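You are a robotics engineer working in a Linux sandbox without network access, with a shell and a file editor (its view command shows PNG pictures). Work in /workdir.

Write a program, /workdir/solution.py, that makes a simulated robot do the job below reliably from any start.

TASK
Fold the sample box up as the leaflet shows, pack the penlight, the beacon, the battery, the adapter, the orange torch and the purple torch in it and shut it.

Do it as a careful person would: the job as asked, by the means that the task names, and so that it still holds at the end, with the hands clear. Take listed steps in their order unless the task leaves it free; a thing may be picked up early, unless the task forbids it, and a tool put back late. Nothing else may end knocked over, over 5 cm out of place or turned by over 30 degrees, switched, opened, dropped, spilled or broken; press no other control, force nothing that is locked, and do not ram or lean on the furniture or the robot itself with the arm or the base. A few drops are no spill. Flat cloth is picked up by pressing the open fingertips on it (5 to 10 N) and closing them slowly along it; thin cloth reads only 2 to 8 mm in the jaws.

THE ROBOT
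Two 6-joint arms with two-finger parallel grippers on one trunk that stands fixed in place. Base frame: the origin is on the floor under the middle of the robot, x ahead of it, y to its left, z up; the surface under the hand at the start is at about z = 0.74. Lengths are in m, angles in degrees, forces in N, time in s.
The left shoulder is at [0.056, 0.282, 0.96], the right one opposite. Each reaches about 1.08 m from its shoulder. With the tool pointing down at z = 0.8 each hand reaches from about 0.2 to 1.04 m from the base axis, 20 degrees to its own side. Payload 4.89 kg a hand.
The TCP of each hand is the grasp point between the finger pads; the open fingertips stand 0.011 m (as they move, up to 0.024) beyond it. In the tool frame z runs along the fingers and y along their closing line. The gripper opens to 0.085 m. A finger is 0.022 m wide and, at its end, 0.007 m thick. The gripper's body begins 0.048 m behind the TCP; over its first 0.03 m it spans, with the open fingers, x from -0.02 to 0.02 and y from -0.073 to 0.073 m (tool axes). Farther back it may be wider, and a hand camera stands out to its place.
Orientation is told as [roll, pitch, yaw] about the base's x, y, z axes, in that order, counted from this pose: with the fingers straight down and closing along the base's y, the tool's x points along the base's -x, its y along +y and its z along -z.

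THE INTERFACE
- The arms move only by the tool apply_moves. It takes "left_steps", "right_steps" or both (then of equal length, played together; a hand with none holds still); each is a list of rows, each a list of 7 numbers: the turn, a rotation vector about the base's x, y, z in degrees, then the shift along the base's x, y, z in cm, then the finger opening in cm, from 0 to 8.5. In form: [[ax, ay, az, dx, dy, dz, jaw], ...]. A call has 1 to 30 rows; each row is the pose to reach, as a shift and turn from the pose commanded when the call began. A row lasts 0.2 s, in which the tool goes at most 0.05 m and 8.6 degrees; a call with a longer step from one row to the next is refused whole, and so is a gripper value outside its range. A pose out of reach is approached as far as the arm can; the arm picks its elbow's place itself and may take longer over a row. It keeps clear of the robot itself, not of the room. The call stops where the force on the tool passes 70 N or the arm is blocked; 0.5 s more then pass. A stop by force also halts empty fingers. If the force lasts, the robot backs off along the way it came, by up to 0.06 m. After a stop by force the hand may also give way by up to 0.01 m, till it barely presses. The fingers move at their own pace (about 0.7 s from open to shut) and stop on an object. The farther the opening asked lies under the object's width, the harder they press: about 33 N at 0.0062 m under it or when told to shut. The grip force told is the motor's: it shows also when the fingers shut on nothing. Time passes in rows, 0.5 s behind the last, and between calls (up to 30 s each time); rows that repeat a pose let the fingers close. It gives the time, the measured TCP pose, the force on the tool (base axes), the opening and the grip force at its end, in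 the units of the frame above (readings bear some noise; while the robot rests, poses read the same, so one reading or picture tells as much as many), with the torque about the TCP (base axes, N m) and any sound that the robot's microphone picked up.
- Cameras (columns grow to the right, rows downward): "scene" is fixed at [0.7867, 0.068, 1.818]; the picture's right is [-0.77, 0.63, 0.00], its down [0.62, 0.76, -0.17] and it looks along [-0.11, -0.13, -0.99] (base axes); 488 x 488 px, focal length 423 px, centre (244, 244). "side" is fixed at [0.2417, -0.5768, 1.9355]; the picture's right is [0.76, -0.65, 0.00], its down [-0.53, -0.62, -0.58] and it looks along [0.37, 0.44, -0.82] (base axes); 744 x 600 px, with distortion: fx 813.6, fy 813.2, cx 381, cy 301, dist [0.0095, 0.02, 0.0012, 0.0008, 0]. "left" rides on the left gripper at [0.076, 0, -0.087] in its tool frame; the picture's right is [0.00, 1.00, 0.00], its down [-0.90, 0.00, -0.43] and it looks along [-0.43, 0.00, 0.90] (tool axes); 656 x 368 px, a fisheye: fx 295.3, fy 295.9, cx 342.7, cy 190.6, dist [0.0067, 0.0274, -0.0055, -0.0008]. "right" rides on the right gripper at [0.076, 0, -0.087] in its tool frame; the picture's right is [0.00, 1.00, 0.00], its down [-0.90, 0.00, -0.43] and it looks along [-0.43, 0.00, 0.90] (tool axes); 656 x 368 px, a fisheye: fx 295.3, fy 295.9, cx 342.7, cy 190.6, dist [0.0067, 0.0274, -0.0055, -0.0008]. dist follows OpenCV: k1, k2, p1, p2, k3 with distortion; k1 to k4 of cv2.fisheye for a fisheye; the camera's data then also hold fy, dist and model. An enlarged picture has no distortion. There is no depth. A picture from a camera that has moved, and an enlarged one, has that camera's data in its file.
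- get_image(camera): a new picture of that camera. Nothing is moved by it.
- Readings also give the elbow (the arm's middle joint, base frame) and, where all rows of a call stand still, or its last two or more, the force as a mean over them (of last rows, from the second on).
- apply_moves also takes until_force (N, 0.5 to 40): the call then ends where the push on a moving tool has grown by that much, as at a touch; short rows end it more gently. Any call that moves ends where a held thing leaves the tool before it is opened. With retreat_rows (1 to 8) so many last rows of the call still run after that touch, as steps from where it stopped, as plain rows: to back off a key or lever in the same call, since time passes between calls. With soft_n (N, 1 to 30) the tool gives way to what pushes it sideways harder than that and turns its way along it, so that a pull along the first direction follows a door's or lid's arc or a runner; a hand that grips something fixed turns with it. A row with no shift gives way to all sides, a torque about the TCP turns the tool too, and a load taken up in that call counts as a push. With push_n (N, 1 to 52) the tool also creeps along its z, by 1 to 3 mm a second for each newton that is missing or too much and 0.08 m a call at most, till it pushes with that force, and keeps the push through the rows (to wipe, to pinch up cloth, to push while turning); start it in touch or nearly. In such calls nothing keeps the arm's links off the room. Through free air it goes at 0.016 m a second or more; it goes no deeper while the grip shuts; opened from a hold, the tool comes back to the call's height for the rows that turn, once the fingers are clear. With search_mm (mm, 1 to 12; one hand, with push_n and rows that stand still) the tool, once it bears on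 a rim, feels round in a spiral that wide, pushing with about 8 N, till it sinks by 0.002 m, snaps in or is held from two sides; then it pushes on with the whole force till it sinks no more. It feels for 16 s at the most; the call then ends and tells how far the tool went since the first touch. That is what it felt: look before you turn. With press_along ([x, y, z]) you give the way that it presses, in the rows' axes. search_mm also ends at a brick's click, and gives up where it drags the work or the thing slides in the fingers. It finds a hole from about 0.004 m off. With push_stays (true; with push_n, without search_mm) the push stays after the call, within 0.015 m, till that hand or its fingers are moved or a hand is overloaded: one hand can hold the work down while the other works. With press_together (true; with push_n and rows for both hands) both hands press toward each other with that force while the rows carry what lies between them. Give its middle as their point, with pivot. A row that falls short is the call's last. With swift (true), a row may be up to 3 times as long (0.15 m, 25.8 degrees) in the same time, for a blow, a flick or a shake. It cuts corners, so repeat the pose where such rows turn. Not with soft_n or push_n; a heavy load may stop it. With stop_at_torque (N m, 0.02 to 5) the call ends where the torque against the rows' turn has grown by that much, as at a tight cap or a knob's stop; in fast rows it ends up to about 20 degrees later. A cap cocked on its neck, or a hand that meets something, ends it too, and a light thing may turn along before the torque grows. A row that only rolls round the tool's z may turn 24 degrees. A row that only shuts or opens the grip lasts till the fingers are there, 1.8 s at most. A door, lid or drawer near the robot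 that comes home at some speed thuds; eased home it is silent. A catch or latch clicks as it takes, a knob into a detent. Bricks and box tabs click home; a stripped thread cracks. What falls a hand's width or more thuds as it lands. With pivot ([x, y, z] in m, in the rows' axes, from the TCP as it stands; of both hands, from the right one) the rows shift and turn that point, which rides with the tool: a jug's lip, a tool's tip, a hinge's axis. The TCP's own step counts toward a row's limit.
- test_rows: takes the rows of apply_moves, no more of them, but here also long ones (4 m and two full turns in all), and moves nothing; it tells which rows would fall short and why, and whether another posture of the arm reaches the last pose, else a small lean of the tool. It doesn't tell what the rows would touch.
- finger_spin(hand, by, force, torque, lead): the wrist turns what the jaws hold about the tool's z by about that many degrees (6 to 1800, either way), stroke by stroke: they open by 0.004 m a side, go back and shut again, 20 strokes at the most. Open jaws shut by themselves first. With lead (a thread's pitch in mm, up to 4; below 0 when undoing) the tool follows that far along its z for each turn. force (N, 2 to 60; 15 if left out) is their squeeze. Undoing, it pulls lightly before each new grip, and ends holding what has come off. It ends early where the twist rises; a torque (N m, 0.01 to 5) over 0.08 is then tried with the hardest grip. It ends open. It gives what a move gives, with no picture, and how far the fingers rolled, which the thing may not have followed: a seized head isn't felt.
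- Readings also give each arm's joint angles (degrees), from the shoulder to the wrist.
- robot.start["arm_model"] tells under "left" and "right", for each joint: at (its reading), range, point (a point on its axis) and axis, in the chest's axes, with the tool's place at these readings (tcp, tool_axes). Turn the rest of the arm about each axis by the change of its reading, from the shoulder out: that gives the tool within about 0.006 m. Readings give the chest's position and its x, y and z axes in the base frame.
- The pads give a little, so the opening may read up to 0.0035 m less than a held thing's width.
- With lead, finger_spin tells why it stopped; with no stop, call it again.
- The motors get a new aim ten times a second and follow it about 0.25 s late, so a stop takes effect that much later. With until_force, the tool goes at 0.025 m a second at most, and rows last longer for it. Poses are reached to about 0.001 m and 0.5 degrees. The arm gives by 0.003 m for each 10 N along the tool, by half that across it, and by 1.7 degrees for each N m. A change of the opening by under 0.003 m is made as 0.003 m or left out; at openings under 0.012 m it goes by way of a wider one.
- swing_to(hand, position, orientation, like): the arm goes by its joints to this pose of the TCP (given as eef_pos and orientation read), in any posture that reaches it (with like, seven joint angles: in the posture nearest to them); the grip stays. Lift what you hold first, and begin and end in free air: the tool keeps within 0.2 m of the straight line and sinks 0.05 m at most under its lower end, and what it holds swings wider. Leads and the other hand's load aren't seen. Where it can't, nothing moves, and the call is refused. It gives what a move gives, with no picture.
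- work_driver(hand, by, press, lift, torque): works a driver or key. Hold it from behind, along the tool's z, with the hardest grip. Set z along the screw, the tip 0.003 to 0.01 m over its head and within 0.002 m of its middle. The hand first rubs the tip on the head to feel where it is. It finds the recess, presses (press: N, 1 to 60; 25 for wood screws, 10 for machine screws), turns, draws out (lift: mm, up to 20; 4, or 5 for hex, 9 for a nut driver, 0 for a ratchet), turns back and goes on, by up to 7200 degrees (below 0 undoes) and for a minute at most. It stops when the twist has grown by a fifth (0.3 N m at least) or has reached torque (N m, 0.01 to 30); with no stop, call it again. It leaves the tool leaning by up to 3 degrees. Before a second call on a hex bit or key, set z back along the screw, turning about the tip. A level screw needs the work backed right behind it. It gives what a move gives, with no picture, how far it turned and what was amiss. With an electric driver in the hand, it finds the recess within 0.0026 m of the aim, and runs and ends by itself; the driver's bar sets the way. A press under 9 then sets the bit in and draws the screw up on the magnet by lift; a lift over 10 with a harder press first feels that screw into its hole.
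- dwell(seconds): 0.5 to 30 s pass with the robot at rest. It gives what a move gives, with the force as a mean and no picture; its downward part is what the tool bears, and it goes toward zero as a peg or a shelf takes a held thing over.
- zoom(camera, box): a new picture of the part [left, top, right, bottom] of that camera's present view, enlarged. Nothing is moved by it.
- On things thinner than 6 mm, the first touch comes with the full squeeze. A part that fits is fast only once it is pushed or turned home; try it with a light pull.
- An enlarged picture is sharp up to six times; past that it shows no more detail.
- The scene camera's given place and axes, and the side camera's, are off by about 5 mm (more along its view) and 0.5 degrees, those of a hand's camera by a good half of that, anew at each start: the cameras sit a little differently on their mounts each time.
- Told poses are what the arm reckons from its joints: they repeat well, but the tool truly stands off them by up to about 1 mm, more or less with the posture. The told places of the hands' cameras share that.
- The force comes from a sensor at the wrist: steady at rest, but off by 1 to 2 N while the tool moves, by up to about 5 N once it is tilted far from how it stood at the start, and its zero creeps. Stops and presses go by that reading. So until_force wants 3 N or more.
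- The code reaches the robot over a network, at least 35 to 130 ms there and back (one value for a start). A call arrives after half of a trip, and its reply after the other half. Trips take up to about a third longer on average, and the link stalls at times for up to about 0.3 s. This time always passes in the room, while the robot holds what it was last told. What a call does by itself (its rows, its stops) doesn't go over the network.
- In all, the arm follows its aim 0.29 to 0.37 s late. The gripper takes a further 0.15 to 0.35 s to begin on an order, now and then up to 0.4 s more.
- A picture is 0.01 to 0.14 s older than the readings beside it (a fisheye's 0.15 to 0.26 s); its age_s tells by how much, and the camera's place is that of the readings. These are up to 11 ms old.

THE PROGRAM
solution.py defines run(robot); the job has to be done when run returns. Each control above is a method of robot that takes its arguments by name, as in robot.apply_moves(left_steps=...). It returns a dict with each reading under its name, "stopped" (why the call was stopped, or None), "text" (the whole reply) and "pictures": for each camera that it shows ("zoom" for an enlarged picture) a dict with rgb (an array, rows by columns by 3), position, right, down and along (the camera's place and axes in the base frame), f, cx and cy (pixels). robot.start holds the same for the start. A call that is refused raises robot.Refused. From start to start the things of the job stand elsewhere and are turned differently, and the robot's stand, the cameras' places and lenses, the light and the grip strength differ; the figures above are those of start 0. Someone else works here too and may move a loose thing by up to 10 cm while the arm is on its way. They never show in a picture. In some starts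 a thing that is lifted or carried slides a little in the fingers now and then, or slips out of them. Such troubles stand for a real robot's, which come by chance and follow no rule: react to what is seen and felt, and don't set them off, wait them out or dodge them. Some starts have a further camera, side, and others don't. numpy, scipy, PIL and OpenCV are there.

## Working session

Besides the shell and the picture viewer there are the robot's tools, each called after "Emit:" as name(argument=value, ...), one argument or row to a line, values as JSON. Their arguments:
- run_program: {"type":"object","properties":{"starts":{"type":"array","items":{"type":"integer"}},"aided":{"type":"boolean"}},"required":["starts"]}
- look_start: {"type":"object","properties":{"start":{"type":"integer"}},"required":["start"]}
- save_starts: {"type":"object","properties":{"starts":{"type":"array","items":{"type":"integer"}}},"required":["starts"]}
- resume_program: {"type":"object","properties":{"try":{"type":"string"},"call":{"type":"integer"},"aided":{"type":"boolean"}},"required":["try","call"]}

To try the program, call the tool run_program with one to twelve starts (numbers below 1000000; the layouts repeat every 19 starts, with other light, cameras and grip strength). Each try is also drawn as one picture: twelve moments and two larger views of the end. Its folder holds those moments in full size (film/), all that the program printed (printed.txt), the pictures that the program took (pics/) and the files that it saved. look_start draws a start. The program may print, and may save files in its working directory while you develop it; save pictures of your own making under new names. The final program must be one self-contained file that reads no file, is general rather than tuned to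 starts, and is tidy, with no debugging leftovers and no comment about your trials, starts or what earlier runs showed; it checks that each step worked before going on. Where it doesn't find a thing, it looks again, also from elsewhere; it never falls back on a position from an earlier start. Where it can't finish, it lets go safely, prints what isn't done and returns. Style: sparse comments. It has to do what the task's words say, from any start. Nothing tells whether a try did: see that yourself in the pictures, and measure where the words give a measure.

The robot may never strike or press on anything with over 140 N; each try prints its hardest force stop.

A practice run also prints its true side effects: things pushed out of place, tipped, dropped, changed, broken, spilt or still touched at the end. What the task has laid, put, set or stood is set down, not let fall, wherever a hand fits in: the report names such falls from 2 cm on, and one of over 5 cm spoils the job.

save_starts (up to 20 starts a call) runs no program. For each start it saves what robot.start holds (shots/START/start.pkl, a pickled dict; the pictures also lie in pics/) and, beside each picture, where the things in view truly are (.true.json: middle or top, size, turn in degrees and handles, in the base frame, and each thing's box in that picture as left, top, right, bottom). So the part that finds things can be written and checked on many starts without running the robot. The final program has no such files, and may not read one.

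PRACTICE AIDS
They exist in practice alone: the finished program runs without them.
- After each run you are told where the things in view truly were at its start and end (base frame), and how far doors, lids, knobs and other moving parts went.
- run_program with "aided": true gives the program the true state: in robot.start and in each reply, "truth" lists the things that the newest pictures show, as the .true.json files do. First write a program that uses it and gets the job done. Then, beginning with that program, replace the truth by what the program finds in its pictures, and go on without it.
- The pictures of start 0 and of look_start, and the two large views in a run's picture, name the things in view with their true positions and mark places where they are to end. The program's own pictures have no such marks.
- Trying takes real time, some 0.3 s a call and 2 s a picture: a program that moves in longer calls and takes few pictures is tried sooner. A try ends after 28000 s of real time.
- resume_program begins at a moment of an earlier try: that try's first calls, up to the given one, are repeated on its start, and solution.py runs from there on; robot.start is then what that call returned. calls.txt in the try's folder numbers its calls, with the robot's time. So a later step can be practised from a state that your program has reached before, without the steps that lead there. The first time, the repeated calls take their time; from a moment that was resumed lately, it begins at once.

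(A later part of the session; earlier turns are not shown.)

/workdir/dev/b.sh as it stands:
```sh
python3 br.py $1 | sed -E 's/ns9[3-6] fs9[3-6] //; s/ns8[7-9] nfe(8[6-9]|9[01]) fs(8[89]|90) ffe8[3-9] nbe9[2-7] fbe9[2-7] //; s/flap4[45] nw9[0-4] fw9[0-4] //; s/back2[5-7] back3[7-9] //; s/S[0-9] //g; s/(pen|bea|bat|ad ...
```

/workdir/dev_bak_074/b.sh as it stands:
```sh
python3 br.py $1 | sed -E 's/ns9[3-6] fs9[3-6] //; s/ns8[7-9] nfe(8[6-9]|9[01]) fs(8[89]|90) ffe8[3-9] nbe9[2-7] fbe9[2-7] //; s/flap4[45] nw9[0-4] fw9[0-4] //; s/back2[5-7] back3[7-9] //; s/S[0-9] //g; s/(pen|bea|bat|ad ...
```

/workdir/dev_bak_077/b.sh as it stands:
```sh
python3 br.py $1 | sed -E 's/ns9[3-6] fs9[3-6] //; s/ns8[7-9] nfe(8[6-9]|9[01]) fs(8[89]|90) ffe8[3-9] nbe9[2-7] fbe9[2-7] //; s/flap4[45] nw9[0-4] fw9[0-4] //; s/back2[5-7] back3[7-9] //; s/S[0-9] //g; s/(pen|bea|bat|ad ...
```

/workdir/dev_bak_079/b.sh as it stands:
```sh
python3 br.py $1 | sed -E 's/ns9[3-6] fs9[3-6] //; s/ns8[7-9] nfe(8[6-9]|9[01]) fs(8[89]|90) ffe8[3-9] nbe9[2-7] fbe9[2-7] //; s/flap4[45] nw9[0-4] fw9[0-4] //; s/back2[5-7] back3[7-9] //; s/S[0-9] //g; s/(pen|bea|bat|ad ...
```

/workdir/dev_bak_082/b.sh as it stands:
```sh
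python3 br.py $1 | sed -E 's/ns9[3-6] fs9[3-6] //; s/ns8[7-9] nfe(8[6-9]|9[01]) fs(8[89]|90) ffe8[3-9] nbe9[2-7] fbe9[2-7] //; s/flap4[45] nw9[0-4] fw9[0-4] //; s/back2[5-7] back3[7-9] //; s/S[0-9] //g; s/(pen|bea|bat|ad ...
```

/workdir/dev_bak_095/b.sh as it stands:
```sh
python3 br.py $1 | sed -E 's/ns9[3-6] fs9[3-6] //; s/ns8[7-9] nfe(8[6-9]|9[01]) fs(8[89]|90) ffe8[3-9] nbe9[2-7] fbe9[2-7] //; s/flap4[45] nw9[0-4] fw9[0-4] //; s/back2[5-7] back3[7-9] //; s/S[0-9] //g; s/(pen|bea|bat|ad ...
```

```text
truly, at the start (base frame, m): sample box middle [0.585, -0.109, 0.741], turned -9.0 degrees; penlight middle [0.843, 0.335, 0.749], turned -44.0 degrees; sample box inside top [0.585, -0.107, 0.743], turned -9.0 degrees; beacon middle [0.501, 0.23, 0.753], turned -65.0 degrees; battery middle [0.491, 0.307, 0.748], turned -140.0 degrees; adapter middle [0.886, -0.319, 0.751], turned -26.0 degrees; torch middle [0.555, -0.437, 0.751], turned 4.0 degrees; torch middle [0.751, -0.27, 0.751], turned -13.0 degrees; sample box lid flap middle [0.638, 0.221, 0.741], turned to 0.0 degrees (shut 90.0, open 0.0); sample box lid middle [0.621, 0.116, 0.741], turned to 0.0 degrees (shut 90.0, open 0.0); sample box right lid wing middle [0.722, 0.103, 0.741], turned to 0.0 degrees (shut 90.0, open 0.0); sample box left lid wing middle [0.522, 0.135, 0.741], turned to 0.0 degrees (shut 90.0, open 0.0); sample box inner wall middle [0.558, -0.278, 0.741], turned to 0.0 degrees (shut 90.0, open 0.0); sample box back wall middle [0.604, 0.006, 0.741], turned to -0.0 degrees (shut 90.0, open 0.0); sample box wall top middle [0.562, -0.251, 0.741], turned to -0.0 degrees (shut 90.0, open 0.0); sample box front wall middle [0.567, -0.224, 0.741], turned to -0.0 degrees (shut 90.0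, open 0.0)
truly, at the end (base frame, m): sample box middle [0.582, -0.11, 0.741], turned -9.0 degrees; penlight middle [0.59, -0.044, 0.752], turned -10.0 degrees; sample box inside top [0.583, -0.109, 0.743], turned -9.0 degrees; beacon middle [0.586, -0.162, 0.756], turned -119.0 degrees; battery middle [0.621, -0.136, 0.751], turned 169.0 degrees; adapter middle [0.552, -0.127, 0.754], turned -11.0 degrees; torch middle [0.548, -0.08, 0.754], turned -5.0 degrees; torch middle [0.62, -0.094, 0.754], turned -6.0 degrees; sample box wall top middle [0.568, -0.198, 0.791], turned to 88.5 degrees (shut 90.0, open 0.0); sample box front wall middle [0.568, -0.201, 0.766], turned to 89.4 degrees (shut 90.0, open 0.0); sample box left front ear middle [0.512, -0.189, 0.766], turned to 89.6 degrees (shut 90.0, open 0.0); sample box inner wall middle [0.569, -0.194, 0.767], turned to 90.7 degrees (shut 90.0, open 0.0); sample box lid flap middle [0.569, -0.19, 0.769], turned to 86.7 degrees (shut 90.0, open 0.0); sample box right front ear middle [0.625, -0.207, 0.766], turned to 89.6 degrees (shut 90.0, open 0.0); sample box lid middle [0.583, -0.103, 0.79], turned to 93.0 degrees (shut 90.0, open 0.0); sample box left side middle [0.497, -0.097, 0.766], turned to 90.0 degrees (shut 90.0, open 0.0)
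truly, parts that move: sample box lid flap turns from 90 (shut) to 0 (open) degrees: 0 at the start, 0 to 104.4 on the way, 86.7 at the end; sample box lid turns from 90 (shut) to 0 (open) degrees: 0 at the start, -1.3 to 93 on the way, 93 at the end; sample box right lid wing turns from 90 (shut) to 0 (open) degrees: 0 at the start, 0 to 155.4 on the way, 92.6 at the end; sample box left lid wing turns from 90 (shut) to 0 (open) degrees: 0 at the start, 0 to 156.4 on the way, 93.3 at the end; sample box inner wall turns from 90 (shut) to 0 (open) degrees: 0 at the start, 0 to 105.8 on the way, 90.7 at the end; sample box back wall turns from 90 (shut) to 0 (open) degrees: -0 at the start, -0.1 to 90.6 on the way, 87.5 at the end; sample box wall top turns from 90 (shut) to 0 (open) degrees: -0 at the start, -0 to 97.5 on the way, 88.5 at the end; sample box front wall turns from 90 (shut) to 0 (open) degrees: -0 at the start, -0.1 to 90.5 on the way, 89.4 at the end
done

start 104: the program ran to its end; ended at 1018 s after 527 calls; force stops 0; side effects: none; picture: runs/096_start104/film.png
truly, at the start (base frame, m): sample box middle [0.694, 0.009, 0.741], turned -7.0 degrees; penlight middle [0.625, 0.428, 0.749], turned -39.0 degrees; sample box inside top [0.694, 0.01, 0.743], turned -7.0 degrees; beacon middle [0.807, 0.423, 0.753], turned 71.0 degrees; battery middle [0.894, 0.204, 0.748], turned -98.0 degrees; adapter middle [0.935, 0.01, 0.751], turned 51.0 degrees; torch middle [0.62, -0.229, 0.751], turned -4.0 degrees; torch middle [0.869, -0.204, 0.751], turned 3.0 degrees; sample box lid flap middle [0.734, 0.34, 0.741], turned to 0.0 degrees (shut 90.0, open 0.0); sample box left front ear middle [0.57, -0.095, 0.741], turned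 to -0.0 degrees (shut 90.0, open 0.0); sample box inner wall middle [0.674, -0.162, 0.741], turned to 0.0 degrees (shut 90.0, open 0.0); sample box wall top middle [0.677, -0.134, 0.741], turned to -0.0 degrees (shut 90.0, open 0.0); sample box front wall middle [0.68, -0.107, 0.741], turned to -0.0 degrees (shut 90.0, open 0.0); sample box left lid wing middle [0.621, 0.25, 0.741], turned to 0.0 degrees (shut 90.0, open 0.0); sample box lid middle [0.721, 0.234, 0.741], turned to 0.0 degrees (shut 90.0, open 0.0); sample box left side middle [0.584, 0.022, 0.741], turned to 0.0 degrees (shut 90.0, open 0.0)
truly, at the end (base frame, m): sample box middle [0.694, 0.01, 0.741], turned -7.0 degrees; penlight middle [0.701, 0.077, 0.752], turned -7.0 degrees; sample box inside top [0.694, 0.011, 0.743], turned -7.0 degrees; beacon middle [0.698, -0.043, 0.756], turned -26.0 degrees; battery middle [0.737, -0.013, 0.751], turned -7.0 degrees; adapter middle [0.662, -0.008, 0.754], turned -8.0 degrees; torch middle [0.656, 0.04, 0.754], turned -4.0 degrees; torch middle [0.731, 0.03, 0.754], turned -3.0 degrees; sample box wall top middle [0.683, -0.078, 0.791], turned to 88.0 degrees (shut 90.0, open 0.0); sample box front wall middle [0.683, -0.082, 0.766], turned to 89.4 degrees (shut 90.0, open 0.0); sample box left front ear middle [0.627, -0.071, 0.766], turned to 89.6 degrees (shut 90.0, open 0.0); sample box inner wall middle [0.684, -0.074, 0.767], turned to 91.1 degrees (shut 90.0, open 0.0); sample box lid flap middle [0.685, -0.07, 0.768], turned to 86.5 degrees (shut 90.0, open 0.0); sample box right front ear middle [0.74, -0.085, 0.766], turned to 89.6 degrees (shut 90.0, open 0.0); sample box lid middle [0.695, 0.017, 0.789], turned to 93.2 degrees (shut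 90.0, open 0.0); sample box left side middle [0.608, 0.02, 0.766], turned to 89.9 degrees (shut 90.0, open 0.0)
truly, parts that move: sample box lid flap turns from 90 (shut) to 0 (open) degrees: 0 at the start, 0 to 94.1 on the way, 86.5 at the end; sample box left front ear turns from 90 (shut) to 0 (open) degrees: -0 at the start, -75.9 to 146.4 on the way, 89.6 at the end; sample box inner wall turns from 90 (shut) to 0 (open) degrees: 0 at the start, 0 to 107.6 on the way, 91.1 at the end; sample box wall top turns from 90 (shut) to 0 (open) degrees: -0 at the start, -0 to 97.4 on the way, 88 at the end; sample box front wall turns from 90 (shut) to 0 (open) degrees: -0 at the start, -0.1 to 90.5 on the way, 89.4 at the end; sample box left lid wing turns from 90 (shut) to 0 (open) degrees: 0 at the start, 0 to 156.9 on the way, 93.3 at the end; sample box lid turns from 90 (shut) to 0 (open) degrees: 0 at the start, -1.2 to 93.2 on the way, 93.2 at the end; sample box left side turns from 90 (shut) to 0 (open) degrees: 0 at the start, 0 to 160 on the way, 89.9 at the end
done

start 105: the program ran to its end; ended at 1050 s after 542 calls; force stops 0; side effects: none; picture: runs/096_start105/film.png
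truly, at the start (base frame, m): sample box middle [0.75, -0.064, 0.741], turned -11.0 degrees; penlight middle [0.787, 0.436, 0.749], turned 111.0 degrees; sample box inside top [0.75, -0.063, 0.743], turned -11.0 degrees; beacon middle [0.677, 0.442, 0.753], turned -161.0 degrees; battery middle [0.908, 0.336, 0.748], turned 71.0 degrees; adapter middle [0.953, 0.0, 0.751], turned -143.0 degrees; torch middle [0.6, -0.267, 0.751], turned -11.0 degrees; torch middle [0.71, -0.289, 0.751], turned -16.0 degrees; sample box left front ear middle [0.619, -0.159, 0.741], turned to -0.0 degrees (shut 90.0, open 0.0); sample box inner wall middle [0.718, -0.233, 0.741], turned to 0.0 degrees (shut 90.0, open 0.0); sample box wall top middle [0.723, -0.206, 0.741], turned to -0.0 degrees (shut 90.0, open 0.0); sample box front wall middle [0.728, -0.179, 0.741], turned to -0.0 degrees (shut 90.0, open 0.0); sample box left lid wing middle [0.693, 0.181, 0.741], turned to 0.0 degrees (shut 90.0, open 0.0); sample box left side middle [0.641, -0.044, 0.741], turned to 0.0 degrees (shut 90.0, open 0.0); sample box left back ear middle [0.662, 0.07, 0.741], turned to 0.0 degrees (shut 90.0, open 0.0); sample box right front ear middle [0.837, -0.2, 0.741], turned to -0.0 degrees (shut 90.0, open 0.0)
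truly, at the end (base frame, m): sample box middle [0.724, -0.045, 0.741], turned -12.0 degrees; penlight middle [0.736, 0.019, 0.752], turned 169.0 degrees; sample box inside top [0.724, -0.044, 0.743], turned -12.0 degrees; beacon middle [0.726, -0.096, 0.756], turned 101.0 degrees; battery middle [0.77, -0.073, 0.751], turned 167.0 degrees; adapter middle [0.676, -0.057, 0.754], turned 168.0 degrees; torch middle [0.689, -0.012, 0.754], turned -8.0 degrees; torch middle [0.762, -0.027, 0.754], turned -9.0 degrees; sample box wall top middle [0.706, -0.132, 0.791], turned to 87.5 degrees (shut 90.0, open 0.0); sample box front wall middle [0.705, -0.135, 0.766], turned to 89.4 degrees (shut 90.0, open 0.0); sample box left front ear middle [0.65, -0.121, 0.766], turned to 89.6 degrees (shut 90.0, open 0.0); sample box inner wall middle [0.707, -0.128, 0.767], turned to 91.7 degrees (shut 90.0, open 0.0); sample box lid flap middle [0.708, -0.124, 0.769], turned to 86.7 degrees (shut 90.0, open 0.0); sample box right front ear middle [0.762, -0.144, 0.766], turned to 89.6 degrees (shut 90.0, open 0.0); sample box lid middle [0.725, -0.039, 0.79], turned to 93.0 degrees (shut 90.0, open 0.0); red gear middle [0.635, -0.625, 0.752], turned -90.0 degrees
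truly, parts that move: sample box left front ear turns from 90 (shut) to 0 (open) degrees: -0 at the start, -77.1 to 142.7 on the way, 89.6 at the end; sample box inner wall turns from 90 (shut) to 0 (open) degrees: 0 at the start, 0 to 105.9 on the way, 91.7 at the end; sample box wall top turns from 90 (shut) to 0 (open) degrees: -0 at the start, -0 to 97.7 on the way, 87.5 at the end; sample box front wall turns from 90 (shut) to 0 (open) degrees: -0 at the start, -0.1 to 90.5 on the way, 89.4 at the end; sample box left lid wing turns from 90 (shut) to 0 (open) degrees: 0 at the start, 0 to 155.8 on the way, 92.9 at the end; sample box left side turns from 90 (shut) to 0 (open) degrees: 0 at the start, 0 to 160.4 on the way, 90 at the end; sample box left back ear turns from 90 (shut) to 0 (open) degrees: 0 at the start, -77 to 156.1 on the way, 92.4 at the end; sample box right front ear turns from 90 (shut) to 0 (open) degrees: -0 at the start, -71.8 to 149 on the way, 89.6 at the end
done

start 110: the program ran to its end; ended at 891 s after 448 calls; force stops 0; side effects: none; picture: runs/096_start110/film.png
truly, at the start (base frame, m): sample box middle [0.743, -0.067, 0.741], turned 18.0 degrees; penlight middle [0.816, 0.341, 0.749], turned 121.0 degrees; sample box inside top [0.742, -0.066, 0.743], turned 18.0 degrees; beacon middle [0.889, 0.145, 0.753], turned 0.0 degrees; battery middle [0.657, 0.352, 0.748], turned -178.0 degrees; adapter middle [0.773, -0.317, 0.751], turned 176.0 degrees; torch middle [0.613, -0.281, 0.751], turned -6.0 degrees; torch middle [0.825, -0.394, 0.751], turned -4.0 degrees; sample box lid flap middle [0.639, 0.25, 0.741], turned to 0.0 degrees (shut 90.0, open 0.0); sample box lid middle [0.672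, 0.149, 0.741], turned to 0.0 degrees (shut 90.0, open 0.0); sample box right lid wing middle [0.767, 0.183, 0.741], turned to 0.0 degrees (shut 90.0, open 0.0); sample box left lid wing middle [0.575, 0.12, 0.741], turned to 0.0 degrees (shut 90.0, open 0.0); sample box back wall middle [0.706, 0.043, 0.741], turned to -0.0 degrees (shut 90.0, open 0.0); sample box right back ear middle [0.812, 0.077, 0.741], turned to 0.0 degrees (shut 90.0, open 0.0); sample box left front ear middle [0.674, -0.214, 0.741], turned to -0.0 degrees (shut 90.0, open 0.0); sample box left back ear middle [0.601, 0.008, 0.741], turned to 0.0 degrees (shut 90.0, open 0.0)
truly, at the end (base frame, m): sample box middle [0.725, -0.066, 0.741], turned 18.0 degrees; penlight middle [0.703, -0.006, 0.752], turned -161.0 degrees; sample box inside top [0.725, -0.065, 0.743], turned 18.0 degrees; beacon middle [0.751, -0.114, 0.756], turned -72.0 degrees; battery middle [0.77, -0.071, 0.751], turned -165.0 degrees; adapter middle [0.69, -0.101, 0.754], turned -164.0 degrees; torch middle [0.678, -0.055, 0.754], turned 19.0 degrees; torch middle [0.75, -0.033, 0.754], turned 19.0 degrees; sample box wall top middle [0.753, -0.151, 0.791], turned to 86.6 degrees (shut 90.0, open 0.0); sample box front wall middle [0.754, -0.154, 0.766], turned to 89.4 degrees (shut 90.0, open 0.0); sample box left front ear middle [0.698, -0.168, 0.766], turned to 89.6 degrees (shut 90.0, open 0.0); sample box inner wall middle [0.751, -0.147, 0.767], turned to 92.6 degrees (shut 90.0, open 0.0); sample box lid flap middle [0.75, -0.143, 0.769], turned to 86.8 degrees (shut 90.0, open 0.0); sample box right front ear middle [0.807, -0.133, 0.766], turned to 89.6 degrees (shut 90.0, open 0.0); sample box lid middle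 [0.723, -0.06, 0.79], turned to 92.9 degrees (shut 90.0, open 0.0); sample box left side middle [0.643, -0.093, 0.766], turned to 89.9 degrees (shut 90.0, open 0.0)
truly, parts that move: sample box lid flap turns from 90 (shut) to 0 (open) degrees: 0 at the start, 0 to 101.7 on the way, 86.8 at the end; sample box lid turns from 90 (shut) to 0 (open) degrees: 0 at the start, -1.4 to 92.9 on the way, 92.9 at the end; sample box right lid wing turns from 90 (shut) to 0 (open) degrees: 0 at the start, 0 to 156.1 on the way, 93.1 at the end; sample box left lid wing turns from 90 (shut) to 0 (open) degrees: 0 at the start, 0 to 156.5 on the way, 93.4 at the end; sample box back wall turns from 90 (shut) to 0 (open) degrees: -0 at the start, -0.1 to 90.6 on the way, 87.5 at the end; sample box right back ear turns from 90 (shut) to 0 (open) degrees: 0 at the start, -73.4 to 159 on the way, 94.1 at the end; sample box left front ear turns from 90 (shut) to 0 (open) degrees: -0 at the start, -76.8 to 144.9 on the way, 89.6 at the end; sample box left back ear turns from 90 (shut) to 0 (open) degrees: 0 at the start, -76.8 to 158 on the way, 93.3 at the end
done

start 112: the program ran to its end; ended at 957 s after 478 calls; force stops 0; side effects: none; picture: runs/096_start112/film.png
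truly, at the start (base frame, m): sample box middle [0.717, -0.151, 0.741], turned 16.0 degrees; penlight middle [0.704, 0.267, 0.749], turned 131.0 degrees; sample box inside top [0.717, -0.149, 0.743], turned 16.0 degrees; beacon middle [0.537, 0.17, 0.753], turned 56.0 degrees; battery middle [0.853, 0.232, 0.748], turned -115.0 degrees; adapter middle [0.621, -0.538, 0.751], turned 105.0 degrees; torch middle [0.586, -0.365, 0.751], turned 11.0 degrees; torch middle [0.687, -0.443, 0.751], turned -15.0 degrees; sample box lid flap middle [0.628, 0.171, 0.741], turned to -0.0 degrees (shut 90.0, open 0.0); sample box lid middle [0.656, 0.068, 0.741], turned to -0.0 degrees (shut 90.0, open 0.0); sample box right lid wing middle [0.753, 0.098, 0.741], turned to 0.0 degrees (shut 90.0, open 0.0); sample box left lid wing middle [0.558, 0.044, 0.741], turned to 0.0 degrees (shut 90.0, open 0.0); sample box left front ear middle [0.641, -0.294, 0.741], turned to -0.0 degrees (shut 90.0, open 0.0); sample box back wall middle [0.686, -0.039, 0.741], turned to 0.0 degrees (shut 90.0, open 0.0); sample box inner wall middle [0.763, -0.316, 0.741], turned to 0.0 degrees (shut 90.0, open 0.0); sample box right back ear middle [0.793, -0.01, 0.741], turned to 0.0 degrees (shut 90.0, open 0.0)
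truly, at the end (base frame, m): sample box middle [0.694, -0.138, 0.741], turned 15.0 degrees; penlight middle [0.675, -0.077, 0.752], turned -164.0 degrees; sample box inside top [0.694, -0.137, 0.743], turned 15.0 degrees; beacon middle [0.718, -0.184, 0.756], turned -18.0 degrees; battery middle [0.746, -0.143, 0.751], turned -167.0 degrees; adapter middle [0.673, -0.167, 0.754], turned 12.0 degrees; torch middle [0.649, -0.125, 0.754], turned 16.0 degrees; torch middle [0.721, -0.106, 0.754], turned 18.0 degrees; sample box wall top middle [0.717, -0.224, 0.791], turned to 87.0 degrees (shut 90.0, open 0.0); sample box front wall middle [0.718, -0.227, 0.766], turned to 89.4 degrees (shut 90.0, open 0.0); sample box left front ear middle [0.662, -0.239, 0.766], turned to 89.6 degrees (shut 90.0, open 0.0); sample box inner wall middle [0.716, -0.22, 0.767], turned to 92.2 degrees (shut 90.0, open 0.0); sample box lid flap middle [0.715, -0.216, 0.769], turned to 86.8 degrees (shut 90.0, open 0.0); sample box right front ear middle [0.773, -0.209, 0.766], turned to 89.6 degrees (shut 90.0, open 0.0); sample box lid middle [0.693, -0.132, 0.79], turned to 92.9 degrees (shut 90.0, open 0.0); sample box left lid wing middle [0.615, -0.155, 0.771], turned to 94.2 degrees (shut 90.0, open 0.0)
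truly, parts that move: sample box lid flap turns from 90 (shut) to 0 (open) degrees: -0 at the start, -0 to 104.9 on the way, 86.8 at the end; sample box lid turns from 90 (shut) to 0 (open) degrees: -0 at the start, -1.2 to 92.9 on the way, 92.9 at the end; sample box right lid wing turns from 90 (shut) to 0 (open) degrees: 0 at the start, 0 to 156.3 on the way, 93.2 at the end; sample box left lid wing turns from 90 (shut) to 0 (open) degrees: 0 at the start, 0 to 157.9 on the way, 94.2 at the end; sample box left front ear turns from 90 (shut) to 0 (open) degrees: -0 at the start, -75.9 to 143.9 on the way, 89.6 at the end; sample box back wall turns from 90 (shut) to 0 (open) degrees: 0 at the start, -0.1 to 90.6 on the way, 87.5 at the end; sample box inner wall turns from 90 (shut) to 0 (open) degrees: 0 at the start, 0 to 104.7 on the way, 92.2 at the end; sample box right back ear turns from 90 (shut) to 0 (open) degrees: 0 at the start, -71.5 to 159.6 on the way, 94.4 at the end
done

start 113: the program ran to its end; ended at 992 s after 494 calls; force stops 0; side effects: none; picture: runs/096_start113/film.png
truly, at the start (base frame, m): sample box middle [0.74, -0.105, 0.741], turned 27.0 degrees; penlight middle [0.848, 0.186, 0.749], turned 67.0 degrees; sample box inside top [0.739, -0.104, 0.743], turned 27.0 degrees; beacon middle [0.971, 0.262, 0.753], turned -6.0 degrees; battery middle [0.592, 0.334, 0.748], turned -156.0 degrees; adapter middle [0.881, -0.337, 0.751], turned 179.0 degrees; torch middle [0.61, -0.342, 0.751], turned 6.0 degrees; torch middle [0.689, -0.432, 0.751], turned 20.0 degrees; sample box lid flap middle [0.591, 0.193, 0.741], turned to 0.0 degrees (shut 90.0, open 0.0); sample box lid middle [0.638, 0.098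, 0.741], turned to 0.0 degrees (shut 90.0, open 0.0); sample box right lid wing middle [0.727, 0.146, 0.741], turned to 0.0 degrees (shut 90.0, open 0.0); sample box left front ear middle [0.693, -0.26, 0.741], turned to -0.0 degrees (shut 90.0, open 0.0); sample box left lid wing middle [0.546, 0.055, 0.741], turned to 0.0 degrees (shut 90.0, open 0.0); sample box left side middle [0.641, -0.155, 0.741], turned to 0.0 degrees (shut 90.0, open 0.0); sample box back wall middle [0.688, -0.001, 0.741], turned to -0.0 degrees (shut 90.0, open 0.0); sample box front wall middle [0.792, -0.209, 0.741], turned to -0.0 degrees (shut 90.0, open 0.0)
truly, at the end (base frame, m): sample box middle [0.726, -0.093, 0.741], turned 26.0 degrees; penlight middle [0.693, -0.037, 0.752], turned -154.0 degrees; sample box inside top [0.725, -0.092, 0.743], turned 26.0 degrees; beacon middle [0.758, -0.137, 0.756], turned -40.0 degrees; battery middle [0.772, -0.09, 0.751], turned -154.0 degrees; adapter middle [0.696, -0.132, 0.754], turned -155.0 degrees; torch middle [0.68, -0.09, 0.754], turned 30.0 degrees; torch middle [0.746, -0.056, 0.754], turned 30.0 degrees; sample box wall top middle [0.765, -0.173, 0.791], turned to 88.1 degrees (shut 90.0, open 0.0); sample box front wall middle [0.767, -0.176, 0.766], turned to 89.4 degrees (shut 90.0, open 0.0); sample box left front ear middle [0.714, -0.198, 0.766], turned to 89.6 degrees (shut 90.0, open 0.0); sample box inner wall middle [0.764, -0.169, 0.767], turned to 91.1 degrees (shut 90.0, open 0.0); sample box lid flap middle [0.762, -0.165, 0.768], turned to 86.4 degrees (shut 90.0, open 0.0); sample box right front ear middle [0.817, -0.147, 0.766], turned to 89.6 degrees (shut 90.0, open 0.0); sample box lid middle [0.723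, -0.087, 0.789], turned to 93.3 degrees (shut 90.0, open 0.0); sample box left side middle [0.649, -0.131, 0.766], turned to 90.0 degrees (shut 90.0, open 0.0)
truly, parts that move: sample box lid flap turns from 90 (shut) to 0 (open) degrees: 0 at the start, 0 to 103.9 on the way, 86.4 at the end; sample box lid turns from 90 (shut) to 0 (open) degrees: 0 at the start, -1.2 to 93.3 on the way, 93.3 at the end; sample box right lid wing turns from 90 (shut) to 0 (open) degrees: 0 at the start, 0 to 156.3 on the way, 93.1 at the end; sample box left front ear turns from 90 (shut) to 0 (open) degrees: -0 at the start, -77.1 to 146.3 on the way, 89.6 at the end; sample box left lid wing turns from 90 (shut) to 0 (open) degrees: 0 at the start, 0 to 156.3 on the way, 93.2 at the end; sample box left side turns from 90 (shut) to 0 (open) degrees: 0 at the start, 0 to 160.4 on the way, 90 at the end; sample box back wall turns from 90 (shut) to 0 (open) degrees: -0 at the start, -0.1 to 90.6 on the way, 87.5 at the end; sample box front wall turns from 90 (shut) to 0 (open) degrees: -0 at the start, -0.1 to 90.5 on the way, 89.4 at the end
done
```

```bash
cd /workdir/dev && ls; sh b.sh 096 | tail -80
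```

```text
a_geo.py
b.sh
b_vis.py
br.py
build.py
c_items.py
d_arm.py
e1.py
e10.py
e11.py
e12.py
e13.py
e14.py
e15.py
e2.py
e3.py
e4.py
e5.py
e6.py
e7.py
e8.py
e9.py
e_bench.py
ed.py
f_carry.py
f_pack.py
fl.sh
g_fold.py
h_run.py
inj1.py
inj2.py
lg.py
lib.py
m.py
mk.sh
one.py
prim.py
t1.py
t10.py
t11.py
t12.py
t13.py
t14.py
t15.py
t16.py
t17.py
t18.py
t2.py
t3.py
t4.py
t5.py
t6.py
t7.py
t8.py
t9.py
tr.py
x1.py
x2.py
x3.py
x4.py
x5.py
x6.py
z_dbg.py
# 096_start100 |0@0 |1@18 mv:pen mv:bea SLIP66[-20. 399.8 263.1] slid[-50 150 ] mv:bat SLIP96[-19.9 399.7 263.4] slid[-20 50 ] mv:bea |2@118/212s |3@163 |4@212 cc |5@255 flap30 |6@283 |7@312 base30 ERR[-0.5 -12.9] ERR[-0.6 -12.9] |8@359 |9@373/816s survey |a@509/1027s lid-1 back86 lid92 flap87 done
# 096_start101 |0@0 missing ['battery'] |1@18 mv:bea |2@68/120s |3@113 ns89 nfe85 fs88 ffe87 nbe95 fbe96 |4@162 cc |5@205 flap30 |6@233 |7@262 base31 ERR[-0.1 -13. ] ERR[-1.1 -13.1] |8@310 |9@324/727s survey SLIP338[195.6 249.5 98.4] survey 383:set it True dz 4.4 w52.1 |a@477/959s lid0 back88 lid93 flap87 done
# 096_start103 |0@0 missing ['battery'] |1@18 |2@28/45s |3@73 |4@122 cc |5@165 flap31 |6@193 |7@222 base30 ERR[-0.4 -13.8] ERR[-0.8 -13. ] |8@269 |9@283/641s survey |a@432/868s lid-2 back89 lid93 flap87 done
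# 096_start104 |0@0 missing ['adapter'] |1@18 mv:ora mv:bat mv:ada |2@101/163s |3@146 |4@195 cc |5@238 flap30 |6@266 |7@295 base30 ERR[-0.2 -12.6] flap43 nw94 fw93 ERR[-0. -12.9] |8@342 |9@356/756s survey |a@499/962s lid-1 back88 lid93 flap86 done
# 096_start105 |0@0 |1@18 FOUND59 mv:pur FOUND78 slot PULLED True (np.False_, False) adapter [958.3 47.3] FOUND87 mv:ada SLIP104[-20. 399.4 263.4] slid[-30 20 ] |2@110/184s |3@155 ns89 nfe85 fs88 ffe89 nbe93 fbe95 |4@203 ERR[2.7 -0.4] cc |5@246 flap30 |6@274 ERR[2.7 1. ] |7@302 base30 ERR[1.1 -11.3] flap43 nw93 fw92 ERR[-0.3 -10.3] |8@349 |9@363/767s ERR[3.1 0.1] survey FOUND451 ERR[2.6 0.7] ERR[3.2 0.8] ERR[3.1 0.4] ERR[3.2 0.1] |a@514/995s lid-1 back88 lid93 flap87 done
# 096_start107 |0@0 |1@18 mv:pen mv:bat FOUND52 mv:ada SLIP69[-115.5 16.1 52.6] slid[-100 50 ] SLIP81[-22.9 61.5 58.2] slid[-20 0 ] |2@87/146s |3@132 |4@181 cc |5@224 flap30 |6@252 |7@281 base30 ERR[-1.1 -12.8] ERR[-1. -11.8] |8@328 |9@342/724s survey FOUND415 |a@477/924s lid-2 back87 lid93 flap87 done
# 096_start110 |0@0 |1@18 slid[-20 0 ] |2@29/48s |3@74 |4@122 cc |5@165 flap30 |6@193 |7@221 base31 ERR[0.4 -12.6] ERR[-0.2 -12.8] |8@268 back35 |9@282/634s survey FOUND360 |a@420/835s lid0 back88 lid93 flap87 done
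# 096_start112 |0@0 |1@18 mv:bea SLIP39[-19.9 400. 263. ] slid[-20 10 ] |2@45/74s |3@90 |4@138 PEEL167(-0.5,-9.8) cc |5@181 flap31 |6@209 |7@237 base31 ERR[0.9 -11.7] ERR[0. -11.7] |8@284 |9@298/663s survey SLIP380[-20.5 399.4 262.9] |a@450/901s lid-1 back88 lid93 flap87 done
# 096_start113 |0@0 missing ['beacon'] |1@18 SLIP50[-20.6 400.2 263.2] slid[-10 10 ] |2@56/100s |3@101 |4@150 cc |5@193 flap30 |6@221 |7@250 base33 ERR[-1.5 -12.9] ERR[-1.7 -13.1] |8@298 |9@312/696s survey ERR[-2.2 -2.6] SLIP371[115.4 381.6 84.7] FOUND407 |a@467/935s lid0 back88 lid93 flap86 done
# 096_start95 |0@0 |1@18 mv:pen mv:bea mv:ora mv:pur mv:pen mv:pur SLIP114[-20. 399.8 262.6] slid[-60 -40 ] SLIP126[-32.7 396.9 262.3] slid[-10 -10 ] |2@132/211s |3@177 ns89 nfe85 fs88 ffe88 nbe94 fbe95 |4@226 cc |5@269 flap30 |6@297 |7@326 base30 ERR[0.6 -13. ] ERR[-0.3 -13.1] |8@373 |9@387/821s survey FOUND465 |a@525/1032s lid-1 back88 lid91 flap87 done
# 096_start98 |0@0 |1@18 mv:ada |2@94/154s |3@139 |4@188 cc |5@231 flap30 |6@259 |7@288 base29 ERR[-0.3 -12.2] ERR[0.1 -12.2] |8@335 |9@349/733s survey |a@487/931s lid-1 back88 lid93 flap86 done
# 096_start99 |0@0 missing ['battery'] |1@18 mv:bat |2@56/92s |3@101 |4@150 cc |5@193 flap30 |6@221 |7@249 base30 ERR[-0.5 -13.4] ERR[-1.1 -13. ] |8@297 |9@311/690s survey |a@449/895s lid0 back87 lid93 flap87 done
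```

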